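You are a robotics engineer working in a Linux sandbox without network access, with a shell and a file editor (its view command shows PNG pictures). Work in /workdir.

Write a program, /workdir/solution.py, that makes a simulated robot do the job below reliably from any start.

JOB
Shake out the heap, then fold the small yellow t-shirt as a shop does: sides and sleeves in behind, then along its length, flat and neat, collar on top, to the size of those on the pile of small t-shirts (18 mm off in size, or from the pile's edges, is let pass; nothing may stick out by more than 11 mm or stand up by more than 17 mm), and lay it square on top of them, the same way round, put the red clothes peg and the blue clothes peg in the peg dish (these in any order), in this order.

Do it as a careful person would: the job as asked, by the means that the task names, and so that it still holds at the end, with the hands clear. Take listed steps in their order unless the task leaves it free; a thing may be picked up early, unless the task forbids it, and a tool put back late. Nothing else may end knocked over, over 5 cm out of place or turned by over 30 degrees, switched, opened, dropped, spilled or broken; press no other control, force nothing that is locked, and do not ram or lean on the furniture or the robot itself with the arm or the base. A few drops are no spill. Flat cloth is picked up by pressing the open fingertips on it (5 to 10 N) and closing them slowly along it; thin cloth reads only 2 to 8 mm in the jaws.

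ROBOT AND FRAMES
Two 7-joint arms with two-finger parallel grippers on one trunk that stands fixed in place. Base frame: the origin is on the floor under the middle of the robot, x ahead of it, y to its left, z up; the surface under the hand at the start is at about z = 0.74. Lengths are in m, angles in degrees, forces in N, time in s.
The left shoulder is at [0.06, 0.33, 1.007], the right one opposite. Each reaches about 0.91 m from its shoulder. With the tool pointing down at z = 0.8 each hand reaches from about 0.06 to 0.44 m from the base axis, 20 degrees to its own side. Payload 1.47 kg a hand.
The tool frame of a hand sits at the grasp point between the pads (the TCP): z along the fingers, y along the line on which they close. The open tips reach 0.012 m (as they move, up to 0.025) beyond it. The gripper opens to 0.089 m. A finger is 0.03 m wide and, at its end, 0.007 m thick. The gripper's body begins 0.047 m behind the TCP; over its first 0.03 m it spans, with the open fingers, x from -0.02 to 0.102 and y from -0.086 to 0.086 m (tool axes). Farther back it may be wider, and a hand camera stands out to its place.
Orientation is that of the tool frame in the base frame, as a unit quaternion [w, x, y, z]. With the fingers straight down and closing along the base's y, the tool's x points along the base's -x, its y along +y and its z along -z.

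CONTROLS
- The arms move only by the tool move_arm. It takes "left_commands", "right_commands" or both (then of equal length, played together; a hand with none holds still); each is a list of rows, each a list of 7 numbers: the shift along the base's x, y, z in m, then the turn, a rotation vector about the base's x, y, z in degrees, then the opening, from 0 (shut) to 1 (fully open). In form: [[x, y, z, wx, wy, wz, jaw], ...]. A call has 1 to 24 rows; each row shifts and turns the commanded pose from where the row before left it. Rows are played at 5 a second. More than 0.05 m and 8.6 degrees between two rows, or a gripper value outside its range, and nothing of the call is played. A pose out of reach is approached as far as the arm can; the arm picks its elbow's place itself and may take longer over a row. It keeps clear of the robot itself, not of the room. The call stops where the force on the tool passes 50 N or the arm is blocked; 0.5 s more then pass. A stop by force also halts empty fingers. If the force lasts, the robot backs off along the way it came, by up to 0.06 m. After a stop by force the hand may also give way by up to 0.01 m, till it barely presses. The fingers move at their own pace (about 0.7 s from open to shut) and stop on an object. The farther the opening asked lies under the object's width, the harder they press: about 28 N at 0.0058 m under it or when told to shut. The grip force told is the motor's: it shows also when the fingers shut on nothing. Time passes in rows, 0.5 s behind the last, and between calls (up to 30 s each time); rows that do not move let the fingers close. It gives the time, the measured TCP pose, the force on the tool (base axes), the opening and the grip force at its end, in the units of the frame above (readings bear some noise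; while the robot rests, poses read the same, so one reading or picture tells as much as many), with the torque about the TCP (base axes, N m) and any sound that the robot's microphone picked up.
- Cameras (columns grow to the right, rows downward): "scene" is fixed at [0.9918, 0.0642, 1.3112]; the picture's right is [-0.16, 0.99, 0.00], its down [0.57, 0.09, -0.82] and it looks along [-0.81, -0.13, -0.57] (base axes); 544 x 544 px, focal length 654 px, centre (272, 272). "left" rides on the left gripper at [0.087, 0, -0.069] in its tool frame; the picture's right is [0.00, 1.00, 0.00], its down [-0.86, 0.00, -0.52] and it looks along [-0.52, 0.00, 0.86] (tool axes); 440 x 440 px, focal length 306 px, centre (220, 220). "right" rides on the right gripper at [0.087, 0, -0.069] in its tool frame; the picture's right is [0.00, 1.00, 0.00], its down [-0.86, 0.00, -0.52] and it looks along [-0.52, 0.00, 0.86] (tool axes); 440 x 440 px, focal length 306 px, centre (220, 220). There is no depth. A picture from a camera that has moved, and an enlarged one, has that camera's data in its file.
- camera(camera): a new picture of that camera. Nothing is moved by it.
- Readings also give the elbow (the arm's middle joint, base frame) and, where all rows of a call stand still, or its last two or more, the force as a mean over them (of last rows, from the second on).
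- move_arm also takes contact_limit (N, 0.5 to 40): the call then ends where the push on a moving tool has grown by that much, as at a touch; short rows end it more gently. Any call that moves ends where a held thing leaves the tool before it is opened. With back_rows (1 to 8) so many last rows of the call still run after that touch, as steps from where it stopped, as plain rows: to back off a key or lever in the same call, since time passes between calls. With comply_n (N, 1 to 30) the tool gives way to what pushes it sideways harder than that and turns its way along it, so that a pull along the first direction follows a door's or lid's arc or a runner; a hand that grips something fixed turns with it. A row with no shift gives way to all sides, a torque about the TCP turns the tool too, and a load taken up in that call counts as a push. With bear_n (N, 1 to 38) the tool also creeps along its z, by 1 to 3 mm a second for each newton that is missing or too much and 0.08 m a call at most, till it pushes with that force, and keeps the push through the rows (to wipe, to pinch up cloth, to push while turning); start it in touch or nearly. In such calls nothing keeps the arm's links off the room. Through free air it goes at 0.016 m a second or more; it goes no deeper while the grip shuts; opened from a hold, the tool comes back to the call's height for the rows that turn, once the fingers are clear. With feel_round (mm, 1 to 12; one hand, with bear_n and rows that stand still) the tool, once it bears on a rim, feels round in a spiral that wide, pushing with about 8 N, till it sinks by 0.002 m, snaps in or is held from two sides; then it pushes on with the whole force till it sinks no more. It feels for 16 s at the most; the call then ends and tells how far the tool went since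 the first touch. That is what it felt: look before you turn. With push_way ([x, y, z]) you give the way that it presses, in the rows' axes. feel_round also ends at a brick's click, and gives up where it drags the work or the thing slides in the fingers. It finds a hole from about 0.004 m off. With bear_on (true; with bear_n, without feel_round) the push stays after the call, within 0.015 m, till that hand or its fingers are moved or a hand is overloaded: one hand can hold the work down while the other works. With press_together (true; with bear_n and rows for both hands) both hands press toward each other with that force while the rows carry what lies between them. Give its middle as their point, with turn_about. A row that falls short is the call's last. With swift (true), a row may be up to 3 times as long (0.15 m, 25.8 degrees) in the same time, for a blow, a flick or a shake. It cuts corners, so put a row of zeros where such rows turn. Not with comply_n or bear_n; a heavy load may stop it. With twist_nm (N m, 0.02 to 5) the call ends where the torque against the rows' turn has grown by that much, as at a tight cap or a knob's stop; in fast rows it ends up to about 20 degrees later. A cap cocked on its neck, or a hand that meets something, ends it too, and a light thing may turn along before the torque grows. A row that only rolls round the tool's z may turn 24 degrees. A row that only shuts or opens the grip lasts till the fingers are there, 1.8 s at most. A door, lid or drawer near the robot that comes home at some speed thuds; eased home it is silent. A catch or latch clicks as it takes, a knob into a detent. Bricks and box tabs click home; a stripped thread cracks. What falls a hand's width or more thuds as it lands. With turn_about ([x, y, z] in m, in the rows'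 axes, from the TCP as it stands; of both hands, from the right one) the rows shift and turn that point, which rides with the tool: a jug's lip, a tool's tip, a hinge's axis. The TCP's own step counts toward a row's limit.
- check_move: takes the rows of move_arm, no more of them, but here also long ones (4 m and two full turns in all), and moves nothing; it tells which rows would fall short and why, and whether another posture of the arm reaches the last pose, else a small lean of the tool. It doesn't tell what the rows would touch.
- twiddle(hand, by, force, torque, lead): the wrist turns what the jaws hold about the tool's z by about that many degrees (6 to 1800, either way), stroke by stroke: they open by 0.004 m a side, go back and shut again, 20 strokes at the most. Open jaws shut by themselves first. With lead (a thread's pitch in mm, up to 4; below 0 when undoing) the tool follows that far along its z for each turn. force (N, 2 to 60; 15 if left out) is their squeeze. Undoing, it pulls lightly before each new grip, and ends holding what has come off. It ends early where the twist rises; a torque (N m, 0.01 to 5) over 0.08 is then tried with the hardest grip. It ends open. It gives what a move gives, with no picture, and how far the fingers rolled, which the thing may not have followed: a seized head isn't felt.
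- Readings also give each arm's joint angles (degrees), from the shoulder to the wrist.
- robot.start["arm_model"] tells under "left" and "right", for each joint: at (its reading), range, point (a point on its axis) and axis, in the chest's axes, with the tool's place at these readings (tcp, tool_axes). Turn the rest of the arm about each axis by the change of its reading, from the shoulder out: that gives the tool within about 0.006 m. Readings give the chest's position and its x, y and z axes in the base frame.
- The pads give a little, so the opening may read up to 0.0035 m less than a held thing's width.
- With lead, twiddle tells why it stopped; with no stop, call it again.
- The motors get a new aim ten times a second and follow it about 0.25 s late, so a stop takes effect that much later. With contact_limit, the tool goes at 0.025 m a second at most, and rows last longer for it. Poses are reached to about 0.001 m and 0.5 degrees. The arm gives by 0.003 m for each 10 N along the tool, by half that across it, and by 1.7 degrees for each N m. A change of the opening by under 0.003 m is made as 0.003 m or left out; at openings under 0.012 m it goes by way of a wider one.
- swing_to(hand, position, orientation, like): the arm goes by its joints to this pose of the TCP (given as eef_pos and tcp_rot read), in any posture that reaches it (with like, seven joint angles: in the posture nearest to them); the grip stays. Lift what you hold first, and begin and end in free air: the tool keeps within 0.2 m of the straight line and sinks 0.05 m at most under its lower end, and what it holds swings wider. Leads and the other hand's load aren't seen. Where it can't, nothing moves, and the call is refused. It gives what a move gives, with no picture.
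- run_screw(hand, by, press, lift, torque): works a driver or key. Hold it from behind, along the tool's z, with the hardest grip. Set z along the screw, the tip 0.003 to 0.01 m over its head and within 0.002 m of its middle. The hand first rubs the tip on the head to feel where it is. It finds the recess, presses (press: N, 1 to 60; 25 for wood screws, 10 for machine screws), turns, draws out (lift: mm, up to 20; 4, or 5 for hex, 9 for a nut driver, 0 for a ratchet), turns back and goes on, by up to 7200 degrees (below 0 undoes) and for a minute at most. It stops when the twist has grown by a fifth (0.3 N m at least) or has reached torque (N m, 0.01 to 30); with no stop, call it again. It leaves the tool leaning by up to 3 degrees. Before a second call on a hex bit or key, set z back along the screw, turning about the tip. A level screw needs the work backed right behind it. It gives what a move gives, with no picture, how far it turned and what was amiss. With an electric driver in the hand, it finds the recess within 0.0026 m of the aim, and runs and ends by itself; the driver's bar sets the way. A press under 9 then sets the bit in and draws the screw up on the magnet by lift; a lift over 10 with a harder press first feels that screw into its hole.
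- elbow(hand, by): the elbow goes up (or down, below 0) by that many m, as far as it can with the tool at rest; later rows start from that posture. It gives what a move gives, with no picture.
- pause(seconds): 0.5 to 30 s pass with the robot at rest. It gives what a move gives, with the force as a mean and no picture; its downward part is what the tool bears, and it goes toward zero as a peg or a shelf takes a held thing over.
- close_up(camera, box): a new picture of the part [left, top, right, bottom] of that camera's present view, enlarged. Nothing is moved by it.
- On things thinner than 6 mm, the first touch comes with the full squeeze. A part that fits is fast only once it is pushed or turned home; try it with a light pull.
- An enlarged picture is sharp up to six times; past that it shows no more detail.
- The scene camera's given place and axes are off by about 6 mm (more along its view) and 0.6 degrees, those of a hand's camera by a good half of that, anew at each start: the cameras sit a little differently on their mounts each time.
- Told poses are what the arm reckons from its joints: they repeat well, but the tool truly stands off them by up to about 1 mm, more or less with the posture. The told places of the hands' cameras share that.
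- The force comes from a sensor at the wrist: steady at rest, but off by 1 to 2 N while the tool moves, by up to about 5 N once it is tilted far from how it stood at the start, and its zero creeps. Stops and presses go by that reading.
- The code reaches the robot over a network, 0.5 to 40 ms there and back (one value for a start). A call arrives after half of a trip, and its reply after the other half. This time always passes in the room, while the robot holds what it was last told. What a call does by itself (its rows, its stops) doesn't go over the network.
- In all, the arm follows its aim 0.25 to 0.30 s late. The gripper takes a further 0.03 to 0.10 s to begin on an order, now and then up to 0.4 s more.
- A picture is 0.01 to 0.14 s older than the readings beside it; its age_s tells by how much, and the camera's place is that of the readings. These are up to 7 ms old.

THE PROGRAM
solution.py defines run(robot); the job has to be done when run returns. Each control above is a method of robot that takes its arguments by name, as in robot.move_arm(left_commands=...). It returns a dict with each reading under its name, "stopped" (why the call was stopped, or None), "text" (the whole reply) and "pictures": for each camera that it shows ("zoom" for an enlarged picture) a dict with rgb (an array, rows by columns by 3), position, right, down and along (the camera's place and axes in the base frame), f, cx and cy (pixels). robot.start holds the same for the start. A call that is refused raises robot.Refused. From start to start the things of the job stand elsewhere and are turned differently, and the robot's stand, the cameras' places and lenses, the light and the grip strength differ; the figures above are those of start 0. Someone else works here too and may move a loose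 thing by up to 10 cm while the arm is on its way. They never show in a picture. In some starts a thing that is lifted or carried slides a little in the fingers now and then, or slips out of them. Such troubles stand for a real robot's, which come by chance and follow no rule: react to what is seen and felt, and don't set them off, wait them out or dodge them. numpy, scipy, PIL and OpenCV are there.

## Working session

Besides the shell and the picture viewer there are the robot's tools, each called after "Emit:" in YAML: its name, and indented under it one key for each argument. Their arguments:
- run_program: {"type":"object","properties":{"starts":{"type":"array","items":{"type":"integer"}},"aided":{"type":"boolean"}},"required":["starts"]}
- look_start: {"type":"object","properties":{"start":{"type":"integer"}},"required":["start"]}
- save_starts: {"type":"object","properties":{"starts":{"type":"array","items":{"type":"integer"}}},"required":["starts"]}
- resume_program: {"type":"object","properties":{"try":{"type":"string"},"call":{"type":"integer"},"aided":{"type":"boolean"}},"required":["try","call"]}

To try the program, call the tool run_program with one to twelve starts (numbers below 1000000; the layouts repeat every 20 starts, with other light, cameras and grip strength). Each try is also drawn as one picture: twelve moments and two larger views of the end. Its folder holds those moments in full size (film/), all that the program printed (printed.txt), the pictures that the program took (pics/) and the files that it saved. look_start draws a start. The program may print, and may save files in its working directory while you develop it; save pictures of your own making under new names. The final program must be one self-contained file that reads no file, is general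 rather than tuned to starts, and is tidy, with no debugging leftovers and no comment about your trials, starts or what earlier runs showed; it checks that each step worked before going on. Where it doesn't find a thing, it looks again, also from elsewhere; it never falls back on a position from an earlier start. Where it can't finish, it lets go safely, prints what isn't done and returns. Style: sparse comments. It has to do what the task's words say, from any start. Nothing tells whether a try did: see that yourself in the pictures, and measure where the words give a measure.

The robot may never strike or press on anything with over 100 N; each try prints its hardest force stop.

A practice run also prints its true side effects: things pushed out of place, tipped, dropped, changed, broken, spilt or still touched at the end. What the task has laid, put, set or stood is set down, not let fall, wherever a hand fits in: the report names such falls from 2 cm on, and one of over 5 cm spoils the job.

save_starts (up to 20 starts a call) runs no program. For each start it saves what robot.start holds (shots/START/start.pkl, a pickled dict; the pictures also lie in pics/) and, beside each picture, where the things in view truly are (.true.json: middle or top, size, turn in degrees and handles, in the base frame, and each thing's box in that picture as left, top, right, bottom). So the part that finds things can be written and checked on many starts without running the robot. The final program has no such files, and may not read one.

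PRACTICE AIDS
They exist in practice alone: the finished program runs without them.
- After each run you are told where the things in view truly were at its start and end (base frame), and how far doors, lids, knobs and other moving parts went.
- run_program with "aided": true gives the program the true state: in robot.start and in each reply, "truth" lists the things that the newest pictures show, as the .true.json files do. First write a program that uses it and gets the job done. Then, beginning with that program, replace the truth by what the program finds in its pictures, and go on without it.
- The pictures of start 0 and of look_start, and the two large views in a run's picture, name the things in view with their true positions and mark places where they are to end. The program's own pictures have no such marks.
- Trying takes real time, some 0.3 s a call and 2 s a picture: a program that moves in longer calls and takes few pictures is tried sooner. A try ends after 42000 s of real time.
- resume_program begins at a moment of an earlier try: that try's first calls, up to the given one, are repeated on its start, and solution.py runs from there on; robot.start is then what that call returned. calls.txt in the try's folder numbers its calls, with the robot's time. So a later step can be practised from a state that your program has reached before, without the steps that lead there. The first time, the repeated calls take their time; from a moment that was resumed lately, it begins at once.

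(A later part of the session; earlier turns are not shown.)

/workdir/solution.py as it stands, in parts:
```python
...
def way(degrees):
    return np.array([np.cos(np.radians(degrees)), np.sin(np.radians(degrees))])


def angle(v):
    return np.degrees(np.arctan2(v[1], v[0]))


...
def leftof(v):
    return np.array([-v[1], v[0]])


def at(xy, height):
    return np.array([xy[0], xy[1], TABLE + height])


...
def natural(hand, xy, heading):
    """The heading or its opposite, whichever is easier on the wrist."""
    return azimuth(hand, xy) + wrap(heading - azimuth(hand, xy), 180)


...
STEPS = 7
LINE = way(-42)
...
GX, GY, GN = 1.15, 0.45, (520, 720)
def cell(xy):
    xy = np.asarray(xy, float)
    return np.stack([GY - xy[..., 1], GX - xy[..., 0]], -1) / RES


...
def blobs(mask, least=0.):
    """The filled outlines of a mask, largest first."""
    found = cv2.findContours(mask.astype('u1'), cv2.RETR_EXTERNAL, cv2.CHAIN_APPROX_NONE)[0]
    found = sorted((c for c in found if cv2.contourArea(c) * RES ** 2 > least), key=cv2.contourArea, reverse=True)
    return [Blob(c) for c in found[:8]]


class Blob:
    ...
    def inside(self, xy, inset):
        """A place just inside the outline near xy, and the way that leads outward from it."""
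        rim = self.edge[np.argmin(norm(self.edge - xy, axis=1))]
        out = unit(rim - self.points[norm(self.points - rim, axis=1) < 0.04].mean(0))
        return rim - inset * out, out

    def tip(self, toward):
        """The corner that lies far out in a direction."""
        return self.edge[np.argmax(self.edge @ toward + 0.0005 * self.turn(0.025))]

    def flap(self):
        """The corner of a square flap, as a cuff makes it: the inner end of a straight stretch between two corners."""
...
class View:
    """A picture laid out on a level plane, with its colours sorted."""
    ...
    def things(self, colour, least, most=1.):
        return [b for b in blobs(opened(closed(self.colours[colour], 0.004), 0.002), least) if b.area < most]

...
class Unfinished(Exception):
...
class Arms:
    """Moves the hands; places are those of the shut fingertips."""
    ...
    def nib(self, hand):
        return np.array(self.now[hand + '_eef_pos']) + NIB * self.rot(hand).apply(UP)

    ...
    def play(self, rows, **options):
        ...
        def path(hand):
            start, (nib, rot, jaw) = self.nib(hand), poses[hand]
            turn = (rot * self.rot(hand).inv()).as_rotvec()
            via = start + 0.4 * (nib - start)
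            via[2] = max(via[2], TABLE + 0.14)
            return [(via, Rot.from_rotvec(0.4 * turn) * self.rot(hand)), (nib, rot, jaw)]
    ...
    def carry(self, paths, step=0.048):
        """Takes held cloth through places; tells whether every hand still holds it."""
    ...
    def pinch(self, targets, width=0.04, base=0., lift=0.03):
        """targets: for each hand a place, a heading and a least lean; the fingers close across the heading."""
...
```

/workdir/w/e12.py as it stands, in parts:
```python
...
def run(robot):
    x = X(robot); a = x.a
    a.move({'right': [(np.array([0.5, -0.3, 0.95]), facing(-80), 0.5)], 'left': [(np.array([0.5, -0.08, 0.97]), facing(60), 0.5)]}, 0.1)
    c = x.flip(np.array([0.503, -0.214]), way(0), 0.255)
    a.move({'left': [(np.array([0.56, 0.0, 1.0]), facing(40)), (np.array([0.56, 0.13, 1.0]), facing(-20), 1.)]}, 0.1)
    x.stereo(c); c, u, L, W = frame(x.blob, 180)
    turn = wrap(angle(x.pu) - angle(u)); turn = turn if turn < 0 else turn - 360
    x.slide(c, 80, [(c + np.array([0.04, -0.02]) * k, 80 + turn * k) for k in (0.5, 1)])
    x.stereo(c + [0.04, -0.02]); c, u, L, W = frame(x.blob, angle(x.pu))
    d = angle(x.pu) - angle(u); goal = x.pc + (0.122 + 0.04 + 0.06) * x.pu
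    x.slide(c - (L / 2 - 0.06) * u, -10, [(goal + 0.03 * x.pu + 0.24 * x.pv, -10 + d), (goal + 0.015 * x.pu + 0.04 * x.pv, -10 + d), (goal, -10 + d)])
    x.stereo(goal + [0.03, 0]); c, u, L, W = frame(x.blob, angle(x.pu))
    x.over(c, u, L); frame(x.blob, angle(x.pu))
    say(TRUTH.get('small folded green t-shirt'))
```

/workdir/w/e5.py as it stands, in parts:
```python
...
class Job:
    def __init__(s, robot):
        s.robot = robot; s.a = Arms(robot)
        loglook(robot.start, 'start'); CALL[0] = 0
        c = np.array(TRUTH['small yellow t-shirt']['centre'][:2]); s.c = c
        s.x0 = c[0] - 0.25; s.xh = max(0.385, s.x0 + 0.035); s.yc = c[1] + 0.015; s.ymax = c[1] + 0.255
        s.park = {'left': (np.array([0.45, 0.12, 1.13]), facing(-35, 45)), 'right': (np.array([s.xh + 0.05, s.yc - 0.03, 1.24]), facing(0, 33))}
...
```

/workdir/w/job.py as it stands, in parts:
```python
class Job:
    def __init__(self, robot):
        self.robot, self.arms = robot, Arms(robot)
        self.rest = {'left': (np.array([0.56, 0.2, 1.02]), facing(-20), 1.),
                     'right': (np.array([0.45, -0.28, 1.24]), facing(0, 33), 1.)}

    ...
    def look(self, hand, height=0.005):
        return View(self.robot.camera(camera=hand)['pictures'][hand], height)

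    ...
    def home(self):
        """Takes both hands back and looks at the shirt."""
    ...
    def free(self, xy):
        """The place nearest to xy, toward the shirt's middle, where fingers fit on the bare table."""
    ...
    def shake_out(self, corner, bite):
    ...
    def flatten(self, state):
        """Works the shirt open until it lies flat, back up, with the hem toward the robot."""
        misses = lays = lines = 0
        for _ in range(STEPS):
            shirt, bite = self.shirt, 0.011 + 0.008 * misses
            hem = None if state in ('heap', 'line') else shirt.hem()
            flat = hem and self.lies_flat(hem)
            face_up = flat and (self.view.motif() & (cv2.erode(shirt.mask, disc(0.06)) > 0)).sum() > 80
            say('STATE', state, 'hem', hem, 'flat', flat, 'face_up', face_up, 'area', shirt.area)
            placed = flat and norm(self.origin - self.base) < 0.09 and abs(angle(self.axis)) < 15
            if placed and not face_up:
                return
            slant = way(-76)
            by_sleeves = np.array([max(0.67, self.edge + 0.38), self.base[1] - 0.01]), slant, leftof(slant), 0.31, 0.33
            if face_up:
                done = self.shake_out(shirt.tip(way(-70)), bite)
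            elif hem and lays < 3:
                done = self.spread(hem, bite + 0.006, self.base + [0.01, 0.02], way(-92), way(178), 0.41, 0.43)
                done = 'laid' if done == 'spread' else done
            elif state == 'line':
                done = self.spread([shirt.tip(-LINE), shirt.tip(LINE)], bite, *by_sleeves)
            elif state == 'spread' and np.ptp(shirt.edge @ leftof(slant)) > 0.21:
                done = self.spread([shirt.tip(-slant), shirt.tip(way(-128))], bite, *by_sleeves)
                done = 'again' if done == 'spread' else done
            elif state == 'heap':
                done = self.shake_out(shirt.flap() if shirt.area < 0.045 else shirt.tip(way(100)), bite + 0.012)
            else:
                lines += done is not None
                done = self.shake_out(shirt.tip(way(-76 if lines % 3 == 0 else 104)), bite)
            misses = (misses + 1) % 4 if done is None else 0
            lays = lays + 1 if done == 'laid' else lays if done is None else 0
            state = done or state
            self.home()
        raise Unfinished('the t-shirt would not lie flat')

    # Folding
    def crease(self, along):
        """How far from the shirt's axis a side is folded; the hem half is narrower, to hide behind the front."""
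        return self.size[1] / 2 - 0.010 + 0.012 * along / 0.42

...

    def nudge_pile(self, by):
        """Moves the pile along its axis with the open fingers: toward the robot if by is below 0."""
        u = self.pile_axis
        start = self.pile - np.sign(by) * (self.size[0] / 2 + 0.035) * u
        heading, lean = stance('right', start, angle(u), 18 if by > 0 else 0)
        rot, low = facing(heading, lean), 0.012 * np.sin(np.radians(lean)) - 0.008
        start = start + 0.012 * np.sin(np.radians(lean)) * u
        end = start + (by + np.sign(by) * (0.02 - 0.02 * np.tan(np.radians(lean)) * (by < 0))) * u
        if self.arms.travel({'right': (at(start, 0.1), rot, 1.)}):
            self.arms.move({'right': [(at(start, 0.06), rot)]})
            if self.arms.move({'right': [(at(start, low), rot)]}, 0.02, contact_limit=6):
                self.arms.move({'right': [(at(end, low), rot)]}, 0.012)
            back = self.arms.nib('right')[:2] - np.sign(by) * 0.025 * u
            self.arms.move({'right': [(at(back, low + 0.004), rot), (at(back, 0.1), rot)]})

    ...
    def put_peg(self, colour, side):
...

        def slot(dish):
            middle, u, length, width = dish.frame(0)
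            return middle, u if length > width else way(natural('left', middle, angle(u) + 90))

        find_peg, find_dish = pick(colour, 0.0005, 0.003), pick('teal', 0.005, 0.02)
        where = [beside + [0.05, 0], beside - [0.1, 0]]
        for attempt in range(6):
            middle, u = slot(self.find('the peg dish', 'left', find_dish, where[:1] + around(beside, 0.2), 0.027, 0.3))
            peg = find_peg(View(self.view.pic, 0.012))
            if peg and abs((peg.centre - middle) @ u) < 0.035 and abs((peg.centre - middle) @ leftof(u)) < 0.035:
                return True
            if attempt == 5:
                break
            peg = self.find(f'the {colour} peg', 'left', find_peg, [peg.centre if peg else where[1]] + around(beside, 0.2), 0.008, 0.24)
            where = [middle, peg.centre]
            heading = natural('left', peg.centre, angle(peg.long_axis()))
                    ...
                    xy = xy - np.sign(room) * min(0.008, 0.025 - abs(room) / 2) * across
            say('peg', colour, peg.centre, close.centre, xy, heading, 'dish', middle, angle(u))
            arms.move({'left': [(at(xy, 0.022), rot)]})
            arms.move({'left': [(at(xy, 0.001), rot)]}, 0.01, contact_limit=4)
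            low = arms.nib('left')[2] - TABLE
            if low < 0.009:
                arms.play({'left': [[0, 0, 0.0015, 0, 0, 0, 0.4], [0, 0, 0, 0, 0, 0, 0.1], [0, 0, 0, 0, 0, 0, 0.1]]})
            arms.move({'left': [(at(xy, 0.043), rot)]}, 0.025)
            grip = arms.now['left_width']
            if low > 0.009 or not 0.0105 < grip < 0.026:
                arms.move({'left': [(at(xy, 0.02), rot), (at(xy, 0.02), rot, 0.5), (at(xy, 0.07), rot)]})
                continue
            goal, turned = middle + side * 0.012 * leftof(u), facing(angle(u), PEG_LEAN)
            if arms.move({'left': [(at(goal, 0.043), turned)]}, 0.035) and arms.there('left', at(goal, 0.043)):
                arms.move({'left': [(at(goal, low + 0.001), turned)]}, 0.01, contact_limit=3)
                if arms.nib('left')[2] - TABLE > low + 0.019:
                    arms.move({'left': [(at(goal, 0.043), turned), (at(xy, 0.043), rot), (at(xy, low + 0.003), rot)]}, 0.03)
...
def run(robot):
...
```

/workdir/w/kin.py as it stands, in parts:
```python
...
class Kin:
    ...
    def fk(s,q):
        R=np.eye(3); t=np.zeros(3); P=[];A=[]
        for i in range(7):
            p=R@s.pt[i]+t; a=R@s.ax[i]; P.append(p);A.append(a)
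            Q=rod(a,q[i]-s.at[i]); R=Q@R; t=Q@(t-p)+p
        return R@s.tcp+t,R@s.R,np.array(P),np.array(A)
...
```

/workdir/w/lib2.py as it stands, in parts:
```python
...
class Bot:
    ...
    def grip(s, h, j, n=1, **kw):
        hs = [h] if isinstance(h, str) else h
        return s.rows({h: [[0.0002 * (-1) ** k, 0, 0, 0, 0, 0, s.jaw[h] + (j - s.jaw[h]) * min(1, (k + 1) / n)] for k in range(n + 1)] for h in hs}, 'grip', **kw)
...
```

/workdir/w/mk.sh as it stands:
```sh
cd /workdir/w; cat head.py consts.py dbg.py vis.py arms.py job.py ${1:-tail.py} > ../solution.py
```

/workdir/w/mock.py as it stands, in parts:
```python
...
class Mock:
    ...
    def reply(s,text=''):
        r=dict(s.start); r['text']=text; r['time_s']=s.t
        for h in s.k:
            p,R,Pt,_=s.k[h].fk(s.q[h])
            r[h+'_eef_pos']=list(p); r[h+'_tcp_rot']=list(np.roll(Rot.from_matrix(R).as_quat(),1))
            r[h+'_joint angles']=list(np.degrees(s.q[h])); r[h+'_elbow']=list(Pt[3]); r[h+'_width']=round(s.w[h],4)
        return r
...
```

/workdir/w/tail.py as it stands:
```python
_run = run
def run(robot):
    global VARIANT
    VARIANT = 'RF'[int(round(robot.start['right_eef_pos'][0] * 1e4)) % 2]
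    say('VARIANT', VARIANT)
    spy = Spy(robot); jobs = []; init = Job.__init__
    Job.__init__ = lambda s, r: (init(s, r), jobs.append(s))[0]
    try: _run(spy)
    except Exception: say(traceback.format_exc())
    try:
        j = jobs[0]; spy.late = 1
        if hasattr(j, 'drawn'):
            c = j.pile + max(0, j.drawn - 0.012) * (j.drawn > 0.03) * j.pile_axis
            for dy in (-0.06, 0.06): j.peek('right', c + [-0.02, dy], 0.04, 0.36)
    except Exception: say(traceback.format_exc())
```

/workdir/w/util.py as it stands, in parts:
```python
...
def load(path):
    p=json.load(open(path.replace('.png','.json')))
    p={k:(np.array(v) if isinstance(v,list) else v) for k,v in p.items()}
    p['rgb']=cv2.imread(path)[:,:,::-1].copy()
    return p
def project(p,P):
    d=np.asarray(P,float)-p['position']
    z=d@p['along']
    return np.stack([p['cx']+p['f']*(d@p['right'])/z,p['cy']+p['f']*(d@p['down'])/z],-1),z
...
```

```bash
cd /workdir && python3 - <<'E'
import re
s=open('w/job.py').read()
s=s.replace("""                lines += done is not None
                done = self.shake_out(shirt.tip(way(-76 if lines % 3 == 0 else 104)), bite)
""","""                done = self.shake_out(shirt.tip(way(-76 if lines % 3 == 2 else 104)), bite)
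                lines += done is not None
""")
s=s.replace("""        for _ in range(STEPS):
            shirt, bite = self.shirt, 0.011 + 0.008 * misses""","""        while True:
            shirt, bite = self.shirt, 0.011 + 0.008 * misses""")
s=s.replace("""            if placed and not face_up:
                return
""","""            if placed and not face_up:
                return
            self.steps += 1
            if self.steps > STEPS:
                raise Unfinished('the t-shirt would not lie flat')
""")
s=s.replace("""            self.home()
        raise Unfinished('the t-shirt would not lie flat')
""","""            self.home()
""")
s=s.replace("""        self.robot, self.arms = robot, Arms(robot)
""","""        self.robot, self.arms = robot, Arms(robot)
        self.steps = 0
""")
open('w/job.py','w').write(s)
E
cat > w/fake.py <<'E'
SH = {'poly': None}
def flat_poly(o, u, k=1.):
    h = [(0, .1725), (.27, .1725), (.262, .215), (.345, .25), (.43, .16), (.46, .06)]
    return np.array([o + k * a * u + b * leftof(u) for a, b in h + [(a, -b) for a, b in h[::-1]]])
def rect(c, u, L, W):
    SH['rect'] = np.array(c), u, L, W
    SH['poly'] = np.array([c + a * L / 2 * u + b * W / 2 * leftof(u) for a, b in ((1, 1), (1, -1), (-1, -1), (-1, 1))])
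real_shirt = View.shirt
def fake_shirt(self):
    if SH['poly'] is None: return real_shirt(self)
    m = cv2.fillPoly(np.zeros(GN, 'u1'), [cell(SH['poly']).round().astype('i4')], 1) & self.seen
    return next(iter(blobs(m, 0.004)), None)
View.shirt = fake_shirt
real_motif = View.motif
View.motif = lambda s: real_motif(s) & (SH['poly'] is None)
real_holding = Arms.holding
Arms.holding = lambda s, hs: list(hs) if SH['poly'] is not None else real_holding(s, hs)
real_release = Arms.release
def fake_release(s, hands, away=np.zeros(2)):
    f = sys._getframe(1); L = f.f_locals; name = f.f_code.co_name
    mid = np.mean([s.nib(h)[:2] for h in hands], 0)
    if SH['poly'] is None: pass
    elif name == 'trail':
        SH['poly'] = np.array([mid + a * LINE + b * leftof(LINE) for a, b in ((-.01, 0), (.1, .06), (.4, .08), (.48, 0), (.4, -.08), (.1, -.06))])
    elif name == 'spread':
        if L['drag'][0] > 0: SH['poly'] = flat_poly(mid - 0.29 * L['drag'], L['drag'], 0.93)
        else: SH['poly'] = flat_poly(mid + 0.01 * L['drag'], -L['drag'])
    elif name == 'fold_side' and 'paths' in L:
        P = SH['poly'] - L['origin']; a, b = P @ L['u'], P @ L['v']
        SH['poly'] = L['origin'] + a[:, None] * L['u'] + (np.minimum(b, L['self'].crease(a)) + L['pull'])[:, None] * L['v']
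    elif name == 'fold_length':
        rect(L['origin'] + (L['fold'] - L['back'] + 0.115) * L['u'], L['u'], 0.23, 0.215)
    elif name == 'turn_over':
        rect(mid - 0.11 * L['u'], -L['u'], 0.245, 0.215)
    elif name == 'stack':
        rect(L['self'].pile, L['pu'], 0.245, 0.215)
    real_release(s, hands, away)
Arms.release = fake_release
real_slide = Job.slide
def slide(s, middle, heading, stops):
    real_slide(s, middle, heading, stops)
    c, u, L, W = SH['rect']; rect(stops[-1][0], way(angle(u) + stops[-1][1]), L, W)
Job.slide = slide
real_survey = Job.survey
def survey(s):
    real_survey(s); a = s.arms; c = s.shirt.centre
    if not OFFLINE:
        for k in range(3):
            xy, out = s.shirt.inside(s.shirt.flap(), 0.023 + 0.008 * k); xy = s.free(xy)
            if a.pinch({'right': (xy, natural('right', xy, angle(out)))}, 0.045): break
        a.carry({'right': [at(xy, 0.2)]}, 0.1); a.grip['right'] = -40, 0
        a.carry({'right': [at([0.5, -0.5], 0.62), at([0.2, -1.1], 0.6)]}, 0.1)
        a.play({'right': [[0, 0, 0, 0, 0, 0, 1]] * 4})
    SH['poly'] = np.array([c + 0.1 * way(t) for t in range(0, 360, 30)])
    s.home()
Job.survey = survey
OFFLINE = 'mock' in sys.modules or 'mock3' in sys.argv[0]
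E
cat > w/mock3.py <<'E'
import sys, os, json, numpy as np, cv2
sys.path.insert(0,'/workdir/w')
from mock import *
from util import project
class Mock3(Mock):
    def __init__(s,i):
        Mock.__init__(s,i); s.things={}
        for cam in ('scene','left','right'):
            for t in json.load(open(f'/workdir/shots/{i}/pics/000_{cam}.true.json'))['things']:
                if 'centre' in t: s.things[t['name']]=t
        s.start['truth']=[]; s.heap=np.array(s.things['small yellow t-shirt']['centre'])
        if 'small folded green t-shirt' not in s.things: s.things['small folded green t-shirt']=dict(centre=list(s.heap+[0,-0.35,0]),size=[.215,.244,.021],yaw=-85)
    def move_arm(s,**k):
        f=sys._getframe(1); names={}
        while f: names[f.f_code.co_name]=f.f_locals; f=f.f_back
        if 'nudge_pile' in names and 'back' in names['nudge_pile']:
            L=names['nudge_pile']; t=s.things['small folded green t-shirt']; t['centre'][:2]=list(np.array(t['centre'][:2])+L['by']*L['u'])
        if 'put_peg' in names and 'move' not in names and 'jaw' in names['put_peg'] and 'goal' in names['put_peg']:
            L=names['put_peg']; s.things[L['colour']+' clothes peg']['centre'][:2]=list(L['goal'])
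        r=Mock.move_arm(s,**k)
        if 'put_peg' in names: r['left_width']=max(r['left_width'],0.016)
        return r
    def camera(s,camera):
        r=s.reply(); p,R,_,_=s.k[camera].fk(s.q[camera])
        pic=dict(position=p+R@[0.087,0,-0.069],right=R@[0,1,0],down=R@[-0.855,0,-0.519],along=R@[-0.519,0,0.855],f=306,cx=220,cy=220)
        im=np.zeros((440,440,3),'u1'); im[:]=(120,100,90)
        def poly(P,c):
            uv,z=project(pic,P)
            if (z>0.01).all(): cv2.fillPoly(im,[np.round((uv-0.5)*16).astype('i4')],c,cv2.LINE_AA,4)
        e=s.heap[0]-0.24
        for x in np.arange(e,1.3,0.2):
            for y in np.arange(-1.2,0.8,0.2): poly([[x,y,.74],[x+.21,y,.74],[x+.21,y+.21,.74],[x,y+.21,.74]],(185,140,98))
        for n,c,z in (('small folded green t-shirt',(70,120,85),.781),('peg dish',(20,90,95),.768),('red clothes peg',(170,30,25),.75),('blue clothes peg',(25,60,160),.75)):
            t=s.things.get(n)
            if not t: continue
            a=np.radians(t['yaw']); u=np.array([np.cos(a),np.sin(a)]); v=np.array([-u[1],u[0]])
            poly([[*(t['centre'][:2]+i*u*t['size'][0]/2+j*v*t['size'][1]/2),z] for i,j in ((1,1),(1,-1),(-1,-1),(-1,1))],c)
        if sol.SH['poly'] is None: poly([[*(s.heap[:2]+0.1*np.array([np.cos(t),np.sin(t)])),0.75] for t in np.arange(0,6.28,0.5)],(190,145,25))
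        pic['rgb']=im; r['pictures']={camera:pic}; return r
os.makedirs('/tmp/m'+sys.argv[1],exist_ok=True); os.chdir('/tmp/m'+sys.argv[1]); sys.path.insert(0,'/workdir')
import solution as sol
sol.run(Mock3(int(sys.argv[1])))
E
sh w/mk.sh "fake.py tail.py"; time timeout 300 python3 w/mock3.py 2; cut -c1-220 /tmp/m2/log.txt | grep -v ' look ' | sed 's/ F\[[^]]*\]//g' | head -230
```

```text
Not done: the t-shirt could not be folded; the peg dish was not found
VARIANT R
#1 [3.0s/0] survey.survey.swing l:[0.56  0.2   1.044] w0.089 J[21  7 -7 95  1 77 -6]
#2 [6.0s/0] survey.survey.swing r:[ 0.437 -0.28   1.26 ] w0.089 J[  9 -37   1 113  -5  71  10]
#3 [6.9s/0] survey.survey.find.peek.travel r:[ 0.434 -0.27   1.201] w0.089 J[  9 -40   2 125  -5  64  12]
#5 [7.8s/0] survey.survey.find.peek.travel r:[ 0.37  -0.296  1.201] w0.089 J[  9 -52   0 131  -5  71  10]
#7 [9.1s/0] survey.survey.find_pile.find.peek.travel r:[ 0.363 -0.623  1.073] w0.089 J[ 10 -47 -50 134 -20  54 -30]
pile [ 0.421 -0.639] -10.0347 [np.float64(0.24679936894022908), np.float64(0.21793916615352366)]
survey [ 0.437 -0.296] 0.2 -0.012 [ 0.385 -0.271]
#9 [10.6s/0] survey.home.travel l:[0.56  0.159 1.044] w0.089 J[24 10 -5 92  1 78 -2] r:[ 0.422 -0.301  1.26 ] w0.089 J[ 11 -40  -2 115  -7  72   9]
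STATE heap hem None flat None face_up None area 0.0305
#11 [12.1s/0] shake_out.pinch.travel r:[ 0.369 -0.328  0.835] w0.045 J[ 18 -19 -19 159 -10  39 -17]
#12 [13.4s/0] shake_out.pinch r:[ 0.369 -0.328  0.765] w0.045 J[ 21  -4 -22 162  -4  22 -22]
#13 [15.9s/0] shake_out.pinch r:[ 0.369 -0.328  0.794] w0.004 J[ 20 -11 -21 161  -8  29 -19]
#14 [16.8s/0] shake_out.carry r:[ 0.369 -0.328  0.964] w0.004 J[ 19 -33 -17 146 -10  66 -16]
#15 [18.3s/0] shake_out.carry r:[ 0.552 -0.331  1.38 ] w0.004 J[ 17  -2 -16  61  -1  88   0]
#16 [20.4s/0] shake_out.shake r:[ 0.552 -0.331  1.38 ] w0.004 J[ 18  -3 -17  61  -1  88   1]
#17 [21.7s/0] shake_out.trail.carry r:[ 0.802 -0.465  1.349] w0.004 J[  5  24 -23  61  18  27   0]
#18 [25.2s/0] shake_out.trail.carry r:[ 0.415 -0.101  0.776] w0.004 J[ 40  12  -7 139   3  29  51]
#19 [26.7s/0] shake_out.trail.fake_release.release r:[ 0.415 -0.101  0.848] w0.0267 J[ 41   2  -8 137   0  42  53]
#20 [28.2s/0] home.travel r:[ 0.422 -0.301  1.26 ] w0.089 J[ 38 -42 -15 114 -23  76  23]
STATE line hem None flat None face_up None area 0.0557
#22 [30.1s/1] spread.pinch.travel l:[ 0.416 -0.101  0.836] w0.04 J[ 43  26   8 105  -5  49  12] r:[ 0.762 -0.414  0.837] w0.04 J[ 11  60 -34  55  29  69  24]
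#23 [31.4s/1] spread.pinch l:[ 0.416 -0.101  0.766] w0.04 J[ 44  33   7 107  -6  40  12] r:[ 0.763 -0.414  0.767] w0.04 J[ 11  65 -32  58  30  62  24]
#24 [33.9s/1] spread.pinch l:[ 0.416 -0.101  0.794] w0.004 J[ 43  30   8 107  -6  44  12] r:[ 0.762 -0.414  0.795] w0.004 J[ 11  62 -33  57  30  64  24]
#25 [35.8s/1] spread.both.carry l:[ 0.3   -0.162  1.144] w0.004 J[51 19 19 64 -6 98 -9] r:[ 0.399 -0.56   1.144] w0.004 J[ 33 -22 -52  99 -18  94  58]
#26 [36.5s/1] spread.both.carry l:[ 0.298 -0.154  1.144] w0.004 J[50 17 19 67 -5 97 -9] r:[ 0.401 -0.567  1.144] w0.004 J[ 34 -21 -54  98 -17  94  56]
#27 [37.2s/1] spread.both.carry l:[ 0.296 -0.147  1.144] w0.004 J[49 15 19 69 -5 96 -9] r:[ 0.403 -0.575  1.144] w0.004 J[ 35 -20 -56  97 -16  94  55]
#28 [37.9s/1] spread.both.carry l:[ 0.294 -0.139  1.144] w0.004 J[ 48  13  19  72  -4  96 -10] r:[ 0.405 -0.583  1.144] w0.004 J[ 35 -18 -58  96 -16  94  53]
#29 [38.6s/1] spread.both.carry l:[ 0.293 -0.131  1.144] w0.004 J[ 48  11  18  75  -3  95 -10] r:[ 0.407 -0.591  1.144] w0.004 J[ 36 -17 -61  95 -15  93  52]
#30 [39.3s/1] spread.both.carry l:[ 0.291 -0.123  1.144] w0.004 J[ 47   9  18  77  -3  94 -11] r:[ 0.409 -0.599  1.144] w0.004 J[ 37 -15 -63  94 -13  93  50]
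#31 [40.0s/1] spread.both.carry l:[ 0.289 -0.116  1.144] w0.004 J[ 47   7  18  79  -2  94 -12] r:[ 0.411 -0.606  1.144] w0.004 J[ 38 -13 -66  92 -12  93  48]
#32 [40.7s/1] spread.both.carry l:[ 0.287 -0.108  1.144] w0.004 J[ 46   6  18  81  -2  93 -12] r:[ 0.413 -0.614  1.144] w0.004 J[ 39 -11 -70  91 -10  93  45]
gap 0.522 0.0
#33 [42.8s/1] spread.shake l:[ 0.287 -0.108  1.144] w0.004 J[ 46   6  18  81  -2  93 -12] r:[ 0.413 -0.614  1.144] w0.004 J[ 39 -11 -69  91 -10  93  45]
#34 [43.7s/1] spread.both.carry l:[ 0.287 -0.108  1.094] w0.004 J[ 46   3  18  92  -1  85 -13] r:[ 0.413 -0.614  1.094] w0.004 J[ 37 -14 -67 101 -13  85  48]
#35 [46.2s/1] spread.both.carry l:[ 0.607 -0.028  0.776] w0.004 J[ 29  49   6  77  -5  54 -40] r:[ 0.732 -0.534  0.776] w0.004 J[  5  66 -43  59  43  66  42]
#36 [47.7s/1] spread.fake_release.release l:[ 0.606 -0.028  0.847] w0.0267 J[ 29  43   6  75  -5  62 -40] r:[ 0.731 -0.534  0.847] w0.0267 J[  5  61 -45  57  40  73  43]
#37 [49.6s/1] home.travel l:[0.56  0.159 1.044] w0.089 J[24 10 -5 92  1 78 -2] r:[ 0.422 -0.301  1.26 ] w0.089 J[ 58 -47 -23 113 -36  83  33]
flat [ 0.388 -0.351] 13.6083 area 0.1598 len 0.4288 half 0.1729 askew -0.0024 sleeves 0.2491
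STATE spread hem [array([ 0.346, -0.184]), array([ 0.43 , -0.518])] flat False face_up False area 0.1598
#39 [51.1s/1] spread.pinch.travel l:[ 0.36  -0.193  0.836] w0.04 J[ 49  34  14  93 -10  54 -10] r:[ 0.439 -0.503  0.836] w0.04 J[ 73 -17 -97 138 -25  43  70]
#40 [52.4s/1] spread.pinch l:[ 0.361 -0.193  0.766] w0.04 J[ 50  41  12  94 -11  46  -9] r:[ 0.439 -0.503  0.766] w0.04 J[  94  -26 -121  138  -40   35   80]
#41 [54.9s/1] spread.pinch l:[ 0.36  -0.193  0.794] w0.004 J[ 49  38  13  94 -11  49  -9] r:[ 0.439 -0.503  0.794] w0.004 J[  87  -21 -113  138  -33   38   75]
#42 [56.8s/1] spread.both.carry l:[ 0.679 -0.105  1.235] w0.004 J[ 27  26  12  63  -8  40 -53] r:[ 0.673 -0.405  1.241] w0.004 J[ 39  24 -68  64  30  79  71]
#43 [57.5s/1] spread.both.carry l:[ 0.679 -0.098  1.235] w0.004 J[ 27  25  12  64  -8  40 -53] r:[ 0.673 -0.413  1.241] w0.004 J[ 38  24 -68  63  30  79  70]
#44 [58.2s/1] spread.both.carry l:[ 0.68  -0.09   1.236] w0.004 J[ 27  27  11  60  -8  46 -54] r:[ 0.672 -0.421  1.241] w0.004 J[ 37  24 -68  63  30  80  70]
#45 [58.9s/1] spread.both.carry l:[ 0.68  -0.082  1.236] w0.004 J[ 26  26  11  62  -8  45 -55] r:[ 0.672 -0.429  1.241] w0.004 J[ 35  25 -68  63  30  80  69]
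#46 [59.6s/1] spread.both.carry l:[ 0.68  -0.075  1.236] w0.004 J[ 25  24  11  63  -7  45 -55] r:[ 0.672 -0.436  1.241] w0.004 J[ 34  25 -68  62  30  80  68]
#47 [60.3s/1] spread.both.carry l:[ 0.681 -0.067  1.237] w0.004 J[ 25  26  11  59  -7  51 -56] r:[ 0.671 -0.444  1.241] w0.004 J[ 33  25 -67  62  31  80  67]
#48 [61.0s/1] spread.both.carry l:[ 0.681 -0.059  1.237] w0.004 J[ 25  25  11  60  -7  50 -57] r:[ 0.671 -0.452  1.241] w0.004 J[ 32  26 -67  61  31  80  67]
#49 [61.7s/1] spread.both.carry l:[ 0.682 -0.052  1.237] w0.004 J[ 24  24  11  62  -7  50 -57] r:[ 0.671 -0.46   1.241] w0.004 J[ 31  26 -67  61  31  80  66]
gap 0.4024 0.0
#50 [63.8s/1] spread.shake l:[ 0.681 -0.051  1.237] w0.004 J[ 24  24  11  62  -7  50 -57] r:[ 0.671 -0.46   1.241] w0.004 J[ 31  26 -67  61  32  80  66]
#51 [64.9s/1] spread.both.carry l:[ 0.802 -0.055  1.18 ] w0.004 J[ 23  40   7  60 -11  14 -58] r:[ 0.792 -0.464  1.188] w0.004 J[ 23  38 -60  61  45  56  63]
#52 [67.8s/1] spread.both.carry l:[ 0.402 -0.05   0.776] w0.004 J[ 36  25  12 119  -8  37 -38] r:[ 0.388 -0.452  0.776] w0.004 J[ 66  12 -82 153  26  28  52]
#53 [69.3s/1] spread.fake_release.release l:[ 0.402 -0.05   0.848] w0.0267 J[ 35  17  14 117  -5  47 -40] r:[ 0.388 -0.452  0.847] w0.0267 J[  96   25 -115  149   32   47   48]
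#54 [71.2s/1] home.travel l:[0.56  0.159 1.044] w0.089 J[21 10 -3 92  0 78 -1] r:[ 0.422 -0.301  1.26 ] w0.089 J[ 142   46 -159  114   26   77  -17]
#55 [74.2s/1] home.swing r:[ 0.422 -0.301  1.26 ] w0.089 J[  8 -40   0 115  -4  72   7]
flat [ 0.386 -0.251] -1.9044 area 0.1713 len 0.4593 half 0.1731 askew -0.0007 sleeves 0.2501
STATE laid hem [array([ 0.392, -0.078]), array([ 0.38 , -0.424])] flat True face_up False area 0.1713
side 1 [ 0.386 -0.251] -1.9044 excess 0.0741 0.1418
#57 [76.1s/1] fold_side.pinch.travel l:[ 0.391 -0.086  0.838] w0.04 J[ 43  14  14 131 -91  31 123] r:[ 0.726 -0.026  0.837] w0.04 J[ 20  58  11  53 -13  62  20]
#58 [77.4s/1] fold_side.pinch l:[ 0.39  -0.086  0.768] w0.04 J[  45   25   13  128 -104   34  137] r:[ 0.726 -0.026  0.767] w0.04 J[ 20  63  11  55 -14  55  21]
#59 [79.9s/1] fold_side.pinch l:[ 0.39  -0.085  0.781] w0.004 J[  45   23   13  128 -102   33  135] r:[ 0.726 -0.026  0.781] w0.004 J[ 20  62  11  55 -14  56  21]
  fold left 0.0152 0.162 0.01 0.0508
  fold right 0.3359 0.2365 0.01 0.0206
#60 [82.8s/1] fold_side.carry l:[ 0.387 -0.197  0.773] w0.004 J[ 51  37  16 108 -90  40 124] r:[ 0.719 -0.242  0.78 ] w0.004 J[ -1  46  11  85 -11  42   4]
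#61 [84.3s/1] fold_side.fake_release.release l:[ 0.386 -0.228  0.845] w0.0267 J[ 50  33  20 104 -79  44 112] r:[ 0.718 -0.273  0.851] w0.0267 J[-5 39 13 85 -9 49  0]
#62 [85.8s/1] fold_side.home.travel l:[0.56  0.159 1.044] w0.089 J[ 1 10 20 93 -4 78  1] r:[ 0.422 -0.301  1.26 ] w0.089 J[-12 -41  10 115   8  72  -3]
side 1 [ 0.385 -0.241] -1.5743 excess 0.0004 -0.0018
side -1 [ 0.385 -0.243] -1.6755 excess 0.0726 0.1407
#64 [87.7s/1] fold_side.pinch.travel l:[ 0.385 -0.39   0.837] w0.04 J[ 61  53   5  75 -56  14  61] r:[ 0.714 -0.488  0.836] w0.04 J[-16  49   5  67  -4  64 -10]
#65 [89.0s/1] fold_side.pinch l:[ 0.385 -0.39   0.768] w0.04 J[ 64  62  -1  71 -60   9  69] r:[ 0.714 -0.488  0.766] w0.04 J[-16  54   4  69  -4  57 -10]
#66 [91.5s/1] fold_side.pinch l:[ 0.385 -0.39   0.781] w0.004 J[ 64  60   0  72 -59  10  68] r:[ 0.714 -0.488  0.779] w0.004 J[-16  53   4  69  -4  58 -10]
  fold left 0.0149 0.1605 0.0 0.0583
  fold right 0.3363 0.2354 0.0 0.0217
#67 [94.2s/1] fold_side.carry l:[ 0.388 -0.288  0.773] w0.004 J[ 88  56 -42  94 -69 -19  98] r:[ 0.72  -0.274  0.78 ] w0.004 J[ 1 51  6 73 -6 56  9]
#68 [95.7s/1] fold_side.fake_release.release l:[ 0.389 -0.257  0.845] w0.0267 J[ 88  44 -44  96 -95 -19 117] r:[ 0.721 -0.243  0.852] w0.0267 J[ 3 46  7 69 -5 65 12]
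#69 [97.2s/1] fold_side.home.travel l:[0.584 0.158 1.033] w0.089 J[  28   56  -49   27 -140  -95  167] r:[ 0.422 -0.301  1.26 ] w0.089 J[ -1 -40   4 115   1  71   3]
     > left short row 4 0.058; 
#70 [98.1s/1] fold_side.home.travel l:[0.581 0.158 1.033] w0.089 J[  27   55  -42   27 -145  -95  169]
     > left short row 0 0.022; left short row 1 0.053; 
side -1 [ 0.385 -0.243] -1.678 excess 0.0015 0.0009
strip [ 0.385 -0.242] -1.7654 0.4623 [0.202 0.204 0.204 0.206 0.206 0.208 0.206 0.208 0.21  0.21  0.212 0.212 0.214 0.214 0.216 0.216 0.218 0.218 0.22  0.22 ]
#72 [100.0s/1] fold_length.pinch_end.pinch.travel l:[ 0.398 -0.159  0.839] w0.04 J[  43   41   -3   86 -133  -39   96] r:[ 0.394 -0.313  0.836] w0.04 J[-29 -15  33 154  13  39  85]
     > gap 0.120
#73 [101.3s/1] fold_length.pinch_end.pinch l:[ 0.399 -0.159  0.769] w0.04 J[  38   48    3   88 -130  -32   87] r:[ 0.394 -0.313  0.766] w0.04 J[-33   1  36 157  -1  23  95]
     > gap 0.120
#74 [103.8s/1] fold_length.pinch_end.pinch l:[ 0.399 -0.159  0.782] w0.004 J[  39   47    2   88 -130  -33   88] r:[ 0.394 -0.313  0.779] w0.004 J[-33  -3  36 157   4  26  92]
     > gap 0.120
  back 0.135 0.2305
#75 [107.9s/1] fold_length.carry l:[ 0.641 -0.143  0.782] w0.004 J[ 34  81 -33  36 -90 -49  71] r:[ 0.694 -0.322  0.788] w0.004 J[-20  47  28  83 -25  55 106]
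     > left short row 10 0.027; left short row 11 0.040; left short row 12 0.054; left short row 13 0.071; left short row 14 0.088; left short row 15 0.080; left short row 16 0.074; left short row 17 0.070; 
#76 [108.8s/1] fold_length.carry l:[ 0.641 -0.143  0.782] w0.004 J[ 34  81 -33  36 -90 -49  71] r:[ 0.694 -0.322  0.788] w0.004 J[-20  47  28  83 -25  55 106]
     > left short row 0 0.034; left short row 1 0.070; 
#77 [109.7s/1] fold_length.carry l:[ 0.641 -0.143  0.782] w0.004 J[ 34  81 -33  36 -90 -49  71] r:[ 0.694 -0.322  0.788] w0.004 J[-20  47  28  83 -25  55 106]
     > left short row 0 0.034; left short row 1 0.070; 
#78 [111.2s/2] fold_length.fake_release.release l:[ 0.657 -0.136  0.852] w0.0267 J[ 33  79 -40  28 -90 -53  82] r:[ 0.725 -0.323  0.859] w0.0267 J[-17  49  29  68 -23  68 103]
     > left short row 2 0.006; left short row 3 0.020; left short row 4 0.021; 
#79 [112.7s/2] fold_length.home.travel l:[0.585 0.158 1.033] w0.089 J[  28   56  -49   27 -139  -95  167] r:[ 0.422 -0.301  1.26 ] w0.089 J[-21 -42  14 115  14  73  -8]
     > left short row 4 0.058; 
#80 [113.6s/2] fold_length.home.travel l:[0.581 0.158 1.033] w0.089 J[  27   55  -42   27 -145  -95  169]
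     > left short row 0 0.022; left short row 1 0.053; 
strip [ 0.481 -0.245] -1.8037 0.2314 [-2.    -2.    -2.    -2.     0.214  0.216  0.214  0.214  0.216  0.216  0.214  0.216  0.216  0.216  0.216  0.216 -2.    -2.    -2.    -2.   ]
#82 [114.7s/2] packet.find.peek.travel r:[ 0.538 -0.249  1.048] w0.089 J[-25 -24  34 135  14  34   1]
packet [ 0.597 -0.248] -1.8967 0.2312 0.2156
#84 [116.2s/2] turn_round.slide.slide.travel r:[ 0.597 -0.248  0.834] w0.089 J[-16  25  27 109 -15  49 -65]
#85 [117.5s/2] turn_round.slide.slide r:[ 0.596 -0.249  0.761] w0.089 J[-13  34  23 111 -20  40 -62]
#86 [118.2s/2] turn_round.slide.slide r:[ 0.596 -0.249  0.757] w0.089 J[-13  34  23 111 -20  39 -62]
#87 [123.5s/2] turn_round.slide.slide r:[ 0.57  -0.249  0.757] w0.089 J[ 21  28 -13 118  10  35 106]
#88 [124.4s/2] turn_round.slide.slide r:[ 0.57  -0.249  0.822] w0.089 J[ 23  20 -15 117   7  44 108]
#89 [126.3s/2] turn_round.packet.find.peek.travel r:[ 0.511 -0.248  1.048] w0.089 J[ 34 -26 -19 139 -26  38  30]
packet [ 0.57  -0.248] 169.7701 0.2304 0.2168
#91 [128.2s/2] turn_over.pinch_end.pinch.travel l:[ 0.618 -0.15   0.828] w0.04 J[ 45  77 -56  35 -90 -56 115] r:[ 0.659 -0.335  0.836] w0.04 J[ 17  35 -21  94  15  54  91]
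     > left short row 1 0.006; left short row 2 0.013; left short row 3 0.024; left short row 4 0.040; left short row 5 0.060; left short row 6 0.086; gap 0.169
#92 [129.1s/2] turn_over.pinch_end.pinch.travel l:[ 0.618 -0.15   0.828] w0.04 J[ 45  77 -56  36 -90 -56 115]
     > left short row 0 0.039; left short row 1 0.085; gap 0.169
#93 [131.0s/2] turn_over.home.travel l:[0.583 0.158 1.033] w0.089 J[  27   55  -47   27 -141  -95  168] r:[ 0.422 -0.301  1.26 ] w0.089 J[ 40 -43 -16 114 -25  77  24]
     > left short row 5 0.019; left short row 6 0.056; 
#94 [131.9s/2] turn_over.home.travel l:[0.58  0.158 1.033] w0.089 J[  26   55  -41   27 -146  -95  169]
     > left short row 0 0.021; left short row 1 0.052; 
#96 [133.0s/2] turn_over.packet.find.peek.travel r:[ 0.511 -0.248  1.048] w0.089 J[ 41 -28 -26 138 -31  40  34]
packet [ 0.57  -0.248] 169.7701 0.2304 0.2168
#98 [134.9s/2] turn_over.pinch_end.pinch.travel l:[ 0.618 -0.15   0.828] w0.04 J[ 45  77 -56  35 -90 -56 115] r:[ 0.659 -0.335  0.836] w0.04 J[ 23  36 -29  93  20  56  87]
     > left short row 1 0.006; left short row 2 0.013; left short row 3 0.024; left short row 4 0.040; left short row 5 0.060; left short row 6 0.086; gap 0.169
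#99 [135.8s/2] turn_over.pinch_end.pinch.travel l:[ 0.618 -0.15   0.828] w0.04 J[ 45  77 -56  36 -90 -56 115]
     > left short row 0 0.039; left short row 1 0.085; gap 0.169
#100 [137.7s/2] turn_over.home.travel l:[0.583 0.158 1.033] w0.089 J[  27   55  -47   27 -141  -95  168] r:[ 0.422 -0.301  1.26 ] w0.089 J[ 50 -45 -20 114 -31  80  29]
     > left short row 5 0.019; left short row 6 0.056; 
#101 [138.6s/2] turn_over.home.travel l:[0.58  0.158 1.033] w0.089 J[  26   55  -41   27 -146  -95  169]
     > left short row 0 0.021; left short row 1 0.052; 
#103 [139.7s/2] turn_over.packet.find.peek.travel r:[ 0.511 -0.248  1.048] w0.089 J[ 52 -31 -35 138 -39  43  40]
packet [ 0.57  -0.248] 169.7701 0.2304 0.2168
#105 [141.6s/2] turn_over.pinch_end.pinch.travel l:[ 0.618 -0.15   0.828] w0.04 J[ 45  77 -56  35 -90 -56 115] r:[ 0.659 -0.335  0.836] w0.04 J[ 31  40 -39  93  29  58  82]
     > left short row 1 0.006; left short row 2 0.013; left short row 3 0.024; left short row 4 0.040; left short row 5 0.060; left short row 6 0.086; gap 0.169
#106 [142.5s/2] turn_over.pinch_end.pinch.travel l:[ 0.618 -0.15   0.828] w0.04 J[ 45  77 -56  36 -90 -56 115]
     > left short row 0 0.039; left short row 1 0.085; gap 0.169
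#107 [144.4s/3] turn_over.home.travel l:[0.583 0.158 1.033] w0.089 J[  27   55  -47   27 -141  -95  168] r:[ 0.422 -0.301  1.26 ] w0.089 J[ 63 -49 -24 113 -40  86  36]
     > left short row 5 0.019; left short row 6 0.056; 
#108 [145.3s/3] turn_over.home.travel l:[0.58  0.158 1.033] w0.089 J[  26   55  -41   27 -146  -95  169]
     > left short row 0 0.021; left short row 1 0.052; 
#110 [146.4s/3] turn_over.packet.find.peek.travel r:[ 0.511 -0.248  1.048] w0.089 J[ 68 -38 -46 136 -51  50  48]
packet [ 0.57  -0.248] 169.7701 0.2304 0.2168
#112 [147.9s/3] fake_release.release l:[0.593 0.161 1.094] w0.0267 J[  30   52  -66   26 -126  -95  164] r:[ 0.511 -0.248  1.119] w0.0267 J[ 70 -39 -41 126 -46  61  44]
     > left short row 2 0.006; left short row 3 0.020; left short row 4 0.055; 
#113 [148.8s/3] travel l:[0.583 0.158 1.033] w0.089 J[  27   55  -46   27 -142  -95  168] r:[ 0.422 -0.301  1.26 ] w0.089 J[ 64 -49 -25 113 -40  86  36]
     > left short row 0 0.022; left short row 1 0.056; 
#114 [149.7s/3] travel l:[0.58  0.158 1.033] w0.089 J[  26   55  -41   27 -146  -95  169]
     > left short row 0 0.021; left short row 1 0.052; 
#115 [150.8s/3] put_peg.find.peek.travel l:[0.397 0.048 0.963] w0.089 J[ 119   59 -108  118 -123  -58  175]
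#117 [151.9s/3] put_peg.find.peek.travel l:[0.219 0.024 0.885] w0.089 J[ 137  113 -121  139  -98  -95  175]
     > left short row 2 0.032; 
#118 [152.8s/3] put_peg.find.peek.travel l:[0.219 0.024 0.885] w0.089 J[ 137  113 -121  139  -98  -95  175]
     > left short row 0 0.008; left short row 1 0.032; 
#120 [154.3s/3] put_peg.travel l:[0.263 0.03  0.823] w0.0445 J[115  84 -97 141 -85 -95  72]
peg red [0.264 0.023] [0.264 0.024] [0.264 0.024] -83.158 dish [0.474 0.031] -3.3075
#122 [155.0s/3] put_peg l:[0.263 0.03  0.785] w0.0445 J[115  86 -91 142 -79 -92  70]
#123 [156.1s/3] put_peg l:[0.263 0.03  0.764] w0.0445 J[115  87 -87 142 -76 -91  70]
#124 [157.2s/3] put_peg l:[0.263 0.03  0.766] w0.016 J[115  87 -88 142 -76 -91  70]
#125 [158.1s/3] put_peg l:[0.263 0.03  0.806] w0.016 J[115  85 -94 141 -82 -94  71]
#126 [160.6s/3] put_peg l:[0.467 0.019 0.806] w0.016 J[ 87  87 -96 100 -90 -81 164]
#127 [162.1s/3] put_peg l:[0.467 0.019 0.766] w0.016 J[ 88  90 -92 101 -86 -77 163]
#128 [163.6s/3] put_peg l:[0.467 0.02  0.815] w0.024 J[ 87  86 -96  99 -91 -81 164]
#129 [164.5s/3] put_peg.find.peek.travel l:[0.421 0.031 0.963] w0.089 J[ 104   83 -117  114 -100  -81  165]
#131 [165.4s/3] put_peg.find.peek.travel l:[0.397 0.048 0.963] w0.089 J[ 108   84 -119  121 -102  -81  163]
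#133 [166.3s/3] put_peg.find.peek.travel l:[0.277 0.051 0.884] w0.089 J[ 133   98 -115  142 -100  -81  171]
#135 [167.8s/3] put_peg.travel l:[0.327 0.058 0.823] w0.0445 J[101  71 -92 134 -91 -85  61]
peg blue [0.327 0.051] [0.327 0.052] [0.327 0.052] -85.6509 dish [0.474 0.032] -0.7591
#137 [168.5s/3] put_peg l:[0.327 0.058 0.785] w0.0445 J[100  73 -86 135 -86 -83  58]
#138 [169.6s/3] put_peg l:[0.327 0.058 0.764] w0.0445 J[ 99  74 -83 136 -83 -81  57]
#139 [170.7s/3] put_peg l:[0.327 0.058 0.766] w0.016 J[ 99  74 -83 136 -83 -82  57]
#140 [171.6s/3] put_peg l:[0.327 0.058 0.806] w0.016 J[101  72 -89 135 -89 -84  60]
#141 [174.3s/3] put_peg l:[0.468 0.044 0.806] w0.016 J[ 88  81 -92 104 -95 -75 162]
#142 [175.8s/3] put_peg l:[0.468 0.044 0.766] w0.016 J[ 88  84 -88 105 -91 -72 161]
#143 [177.3s/3] put_peg l:[0.468 0.044 0.815] w0.024 J[ 88  81 -93 104 -95 -76 162]
#144 [178.2s/3] put_peg.find.peek.travel l:[0.42  0.032 0.963] w0.089 J[ 106   78 -114  114 -105  -75  167]
#146 [179.1s/3] put_peg.find.peek.travel l:[0.347 0.048 0.963] w0.089 J[ 120   81 -120  127 -109  -77  167]
#148 [180.2s/3] put_peg.find.peek.travel l:[0.546 0.048 0.963] w0.089 J[  83   73 -105   91 -101  -73  167]
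#150 [181.5s/4] put_peg.find.peek.travel l:[0.346 0.248 0.963] w0.089 J[ 111   69 -136  154 -114  -70  124]
#152 [183.0s/4] put_peg.find.peek.travel l:[ 0.35  -0.149  0.963] w0.089 J[  99   91 -127   74  -91  -95  175]
     > left short row 3 0.059; left short row 4 0.153; 
#153 [183.9s/4] put_peg.find.peek.travel l:[ 0.35  -0.149  0.963] w0.089 J[  99   91 -127   74  -91  -95  175]
     > left short row 0 0.061; left short row 1 0.153; 
#155 [185.0s/4] put_peg.find.peek.travel l:[0.422 0.033 0.963] w0.089 J[  97   95 -124  115  -91  -93  164]
#157 [186.3s/4] put_peg.find.peek.travel l:[0.165 0.048 0.969] w0.089 J[ 143  105 -135  138 -117  -95  175]
     > left short row 3 0.046; 
#158 [187.2s/4] put_peg.find.peek.travel l:[0.165 0.048 0.969] w0.089 J[ 143  105 -135  138 -117  -95  175]
     > left short row 0 0.018; left short row 1 0.046; 
#160 [188.7s/4] travel l:[0.586 0.158 1.033] w0.089 J[  28   56  -51   27 -138  -95  166]
     > left short row 4 0.060; 
#161 [189.6s/4] travel l:[0.581 0.158 1.033] w0.089 J[  27   55  -43   27 -145  -95  168]
     > left short row 0 0.022; left short row 1 0.053; 
real	0m4.532s
user	0m4.562s
sys	0m0.234s
```

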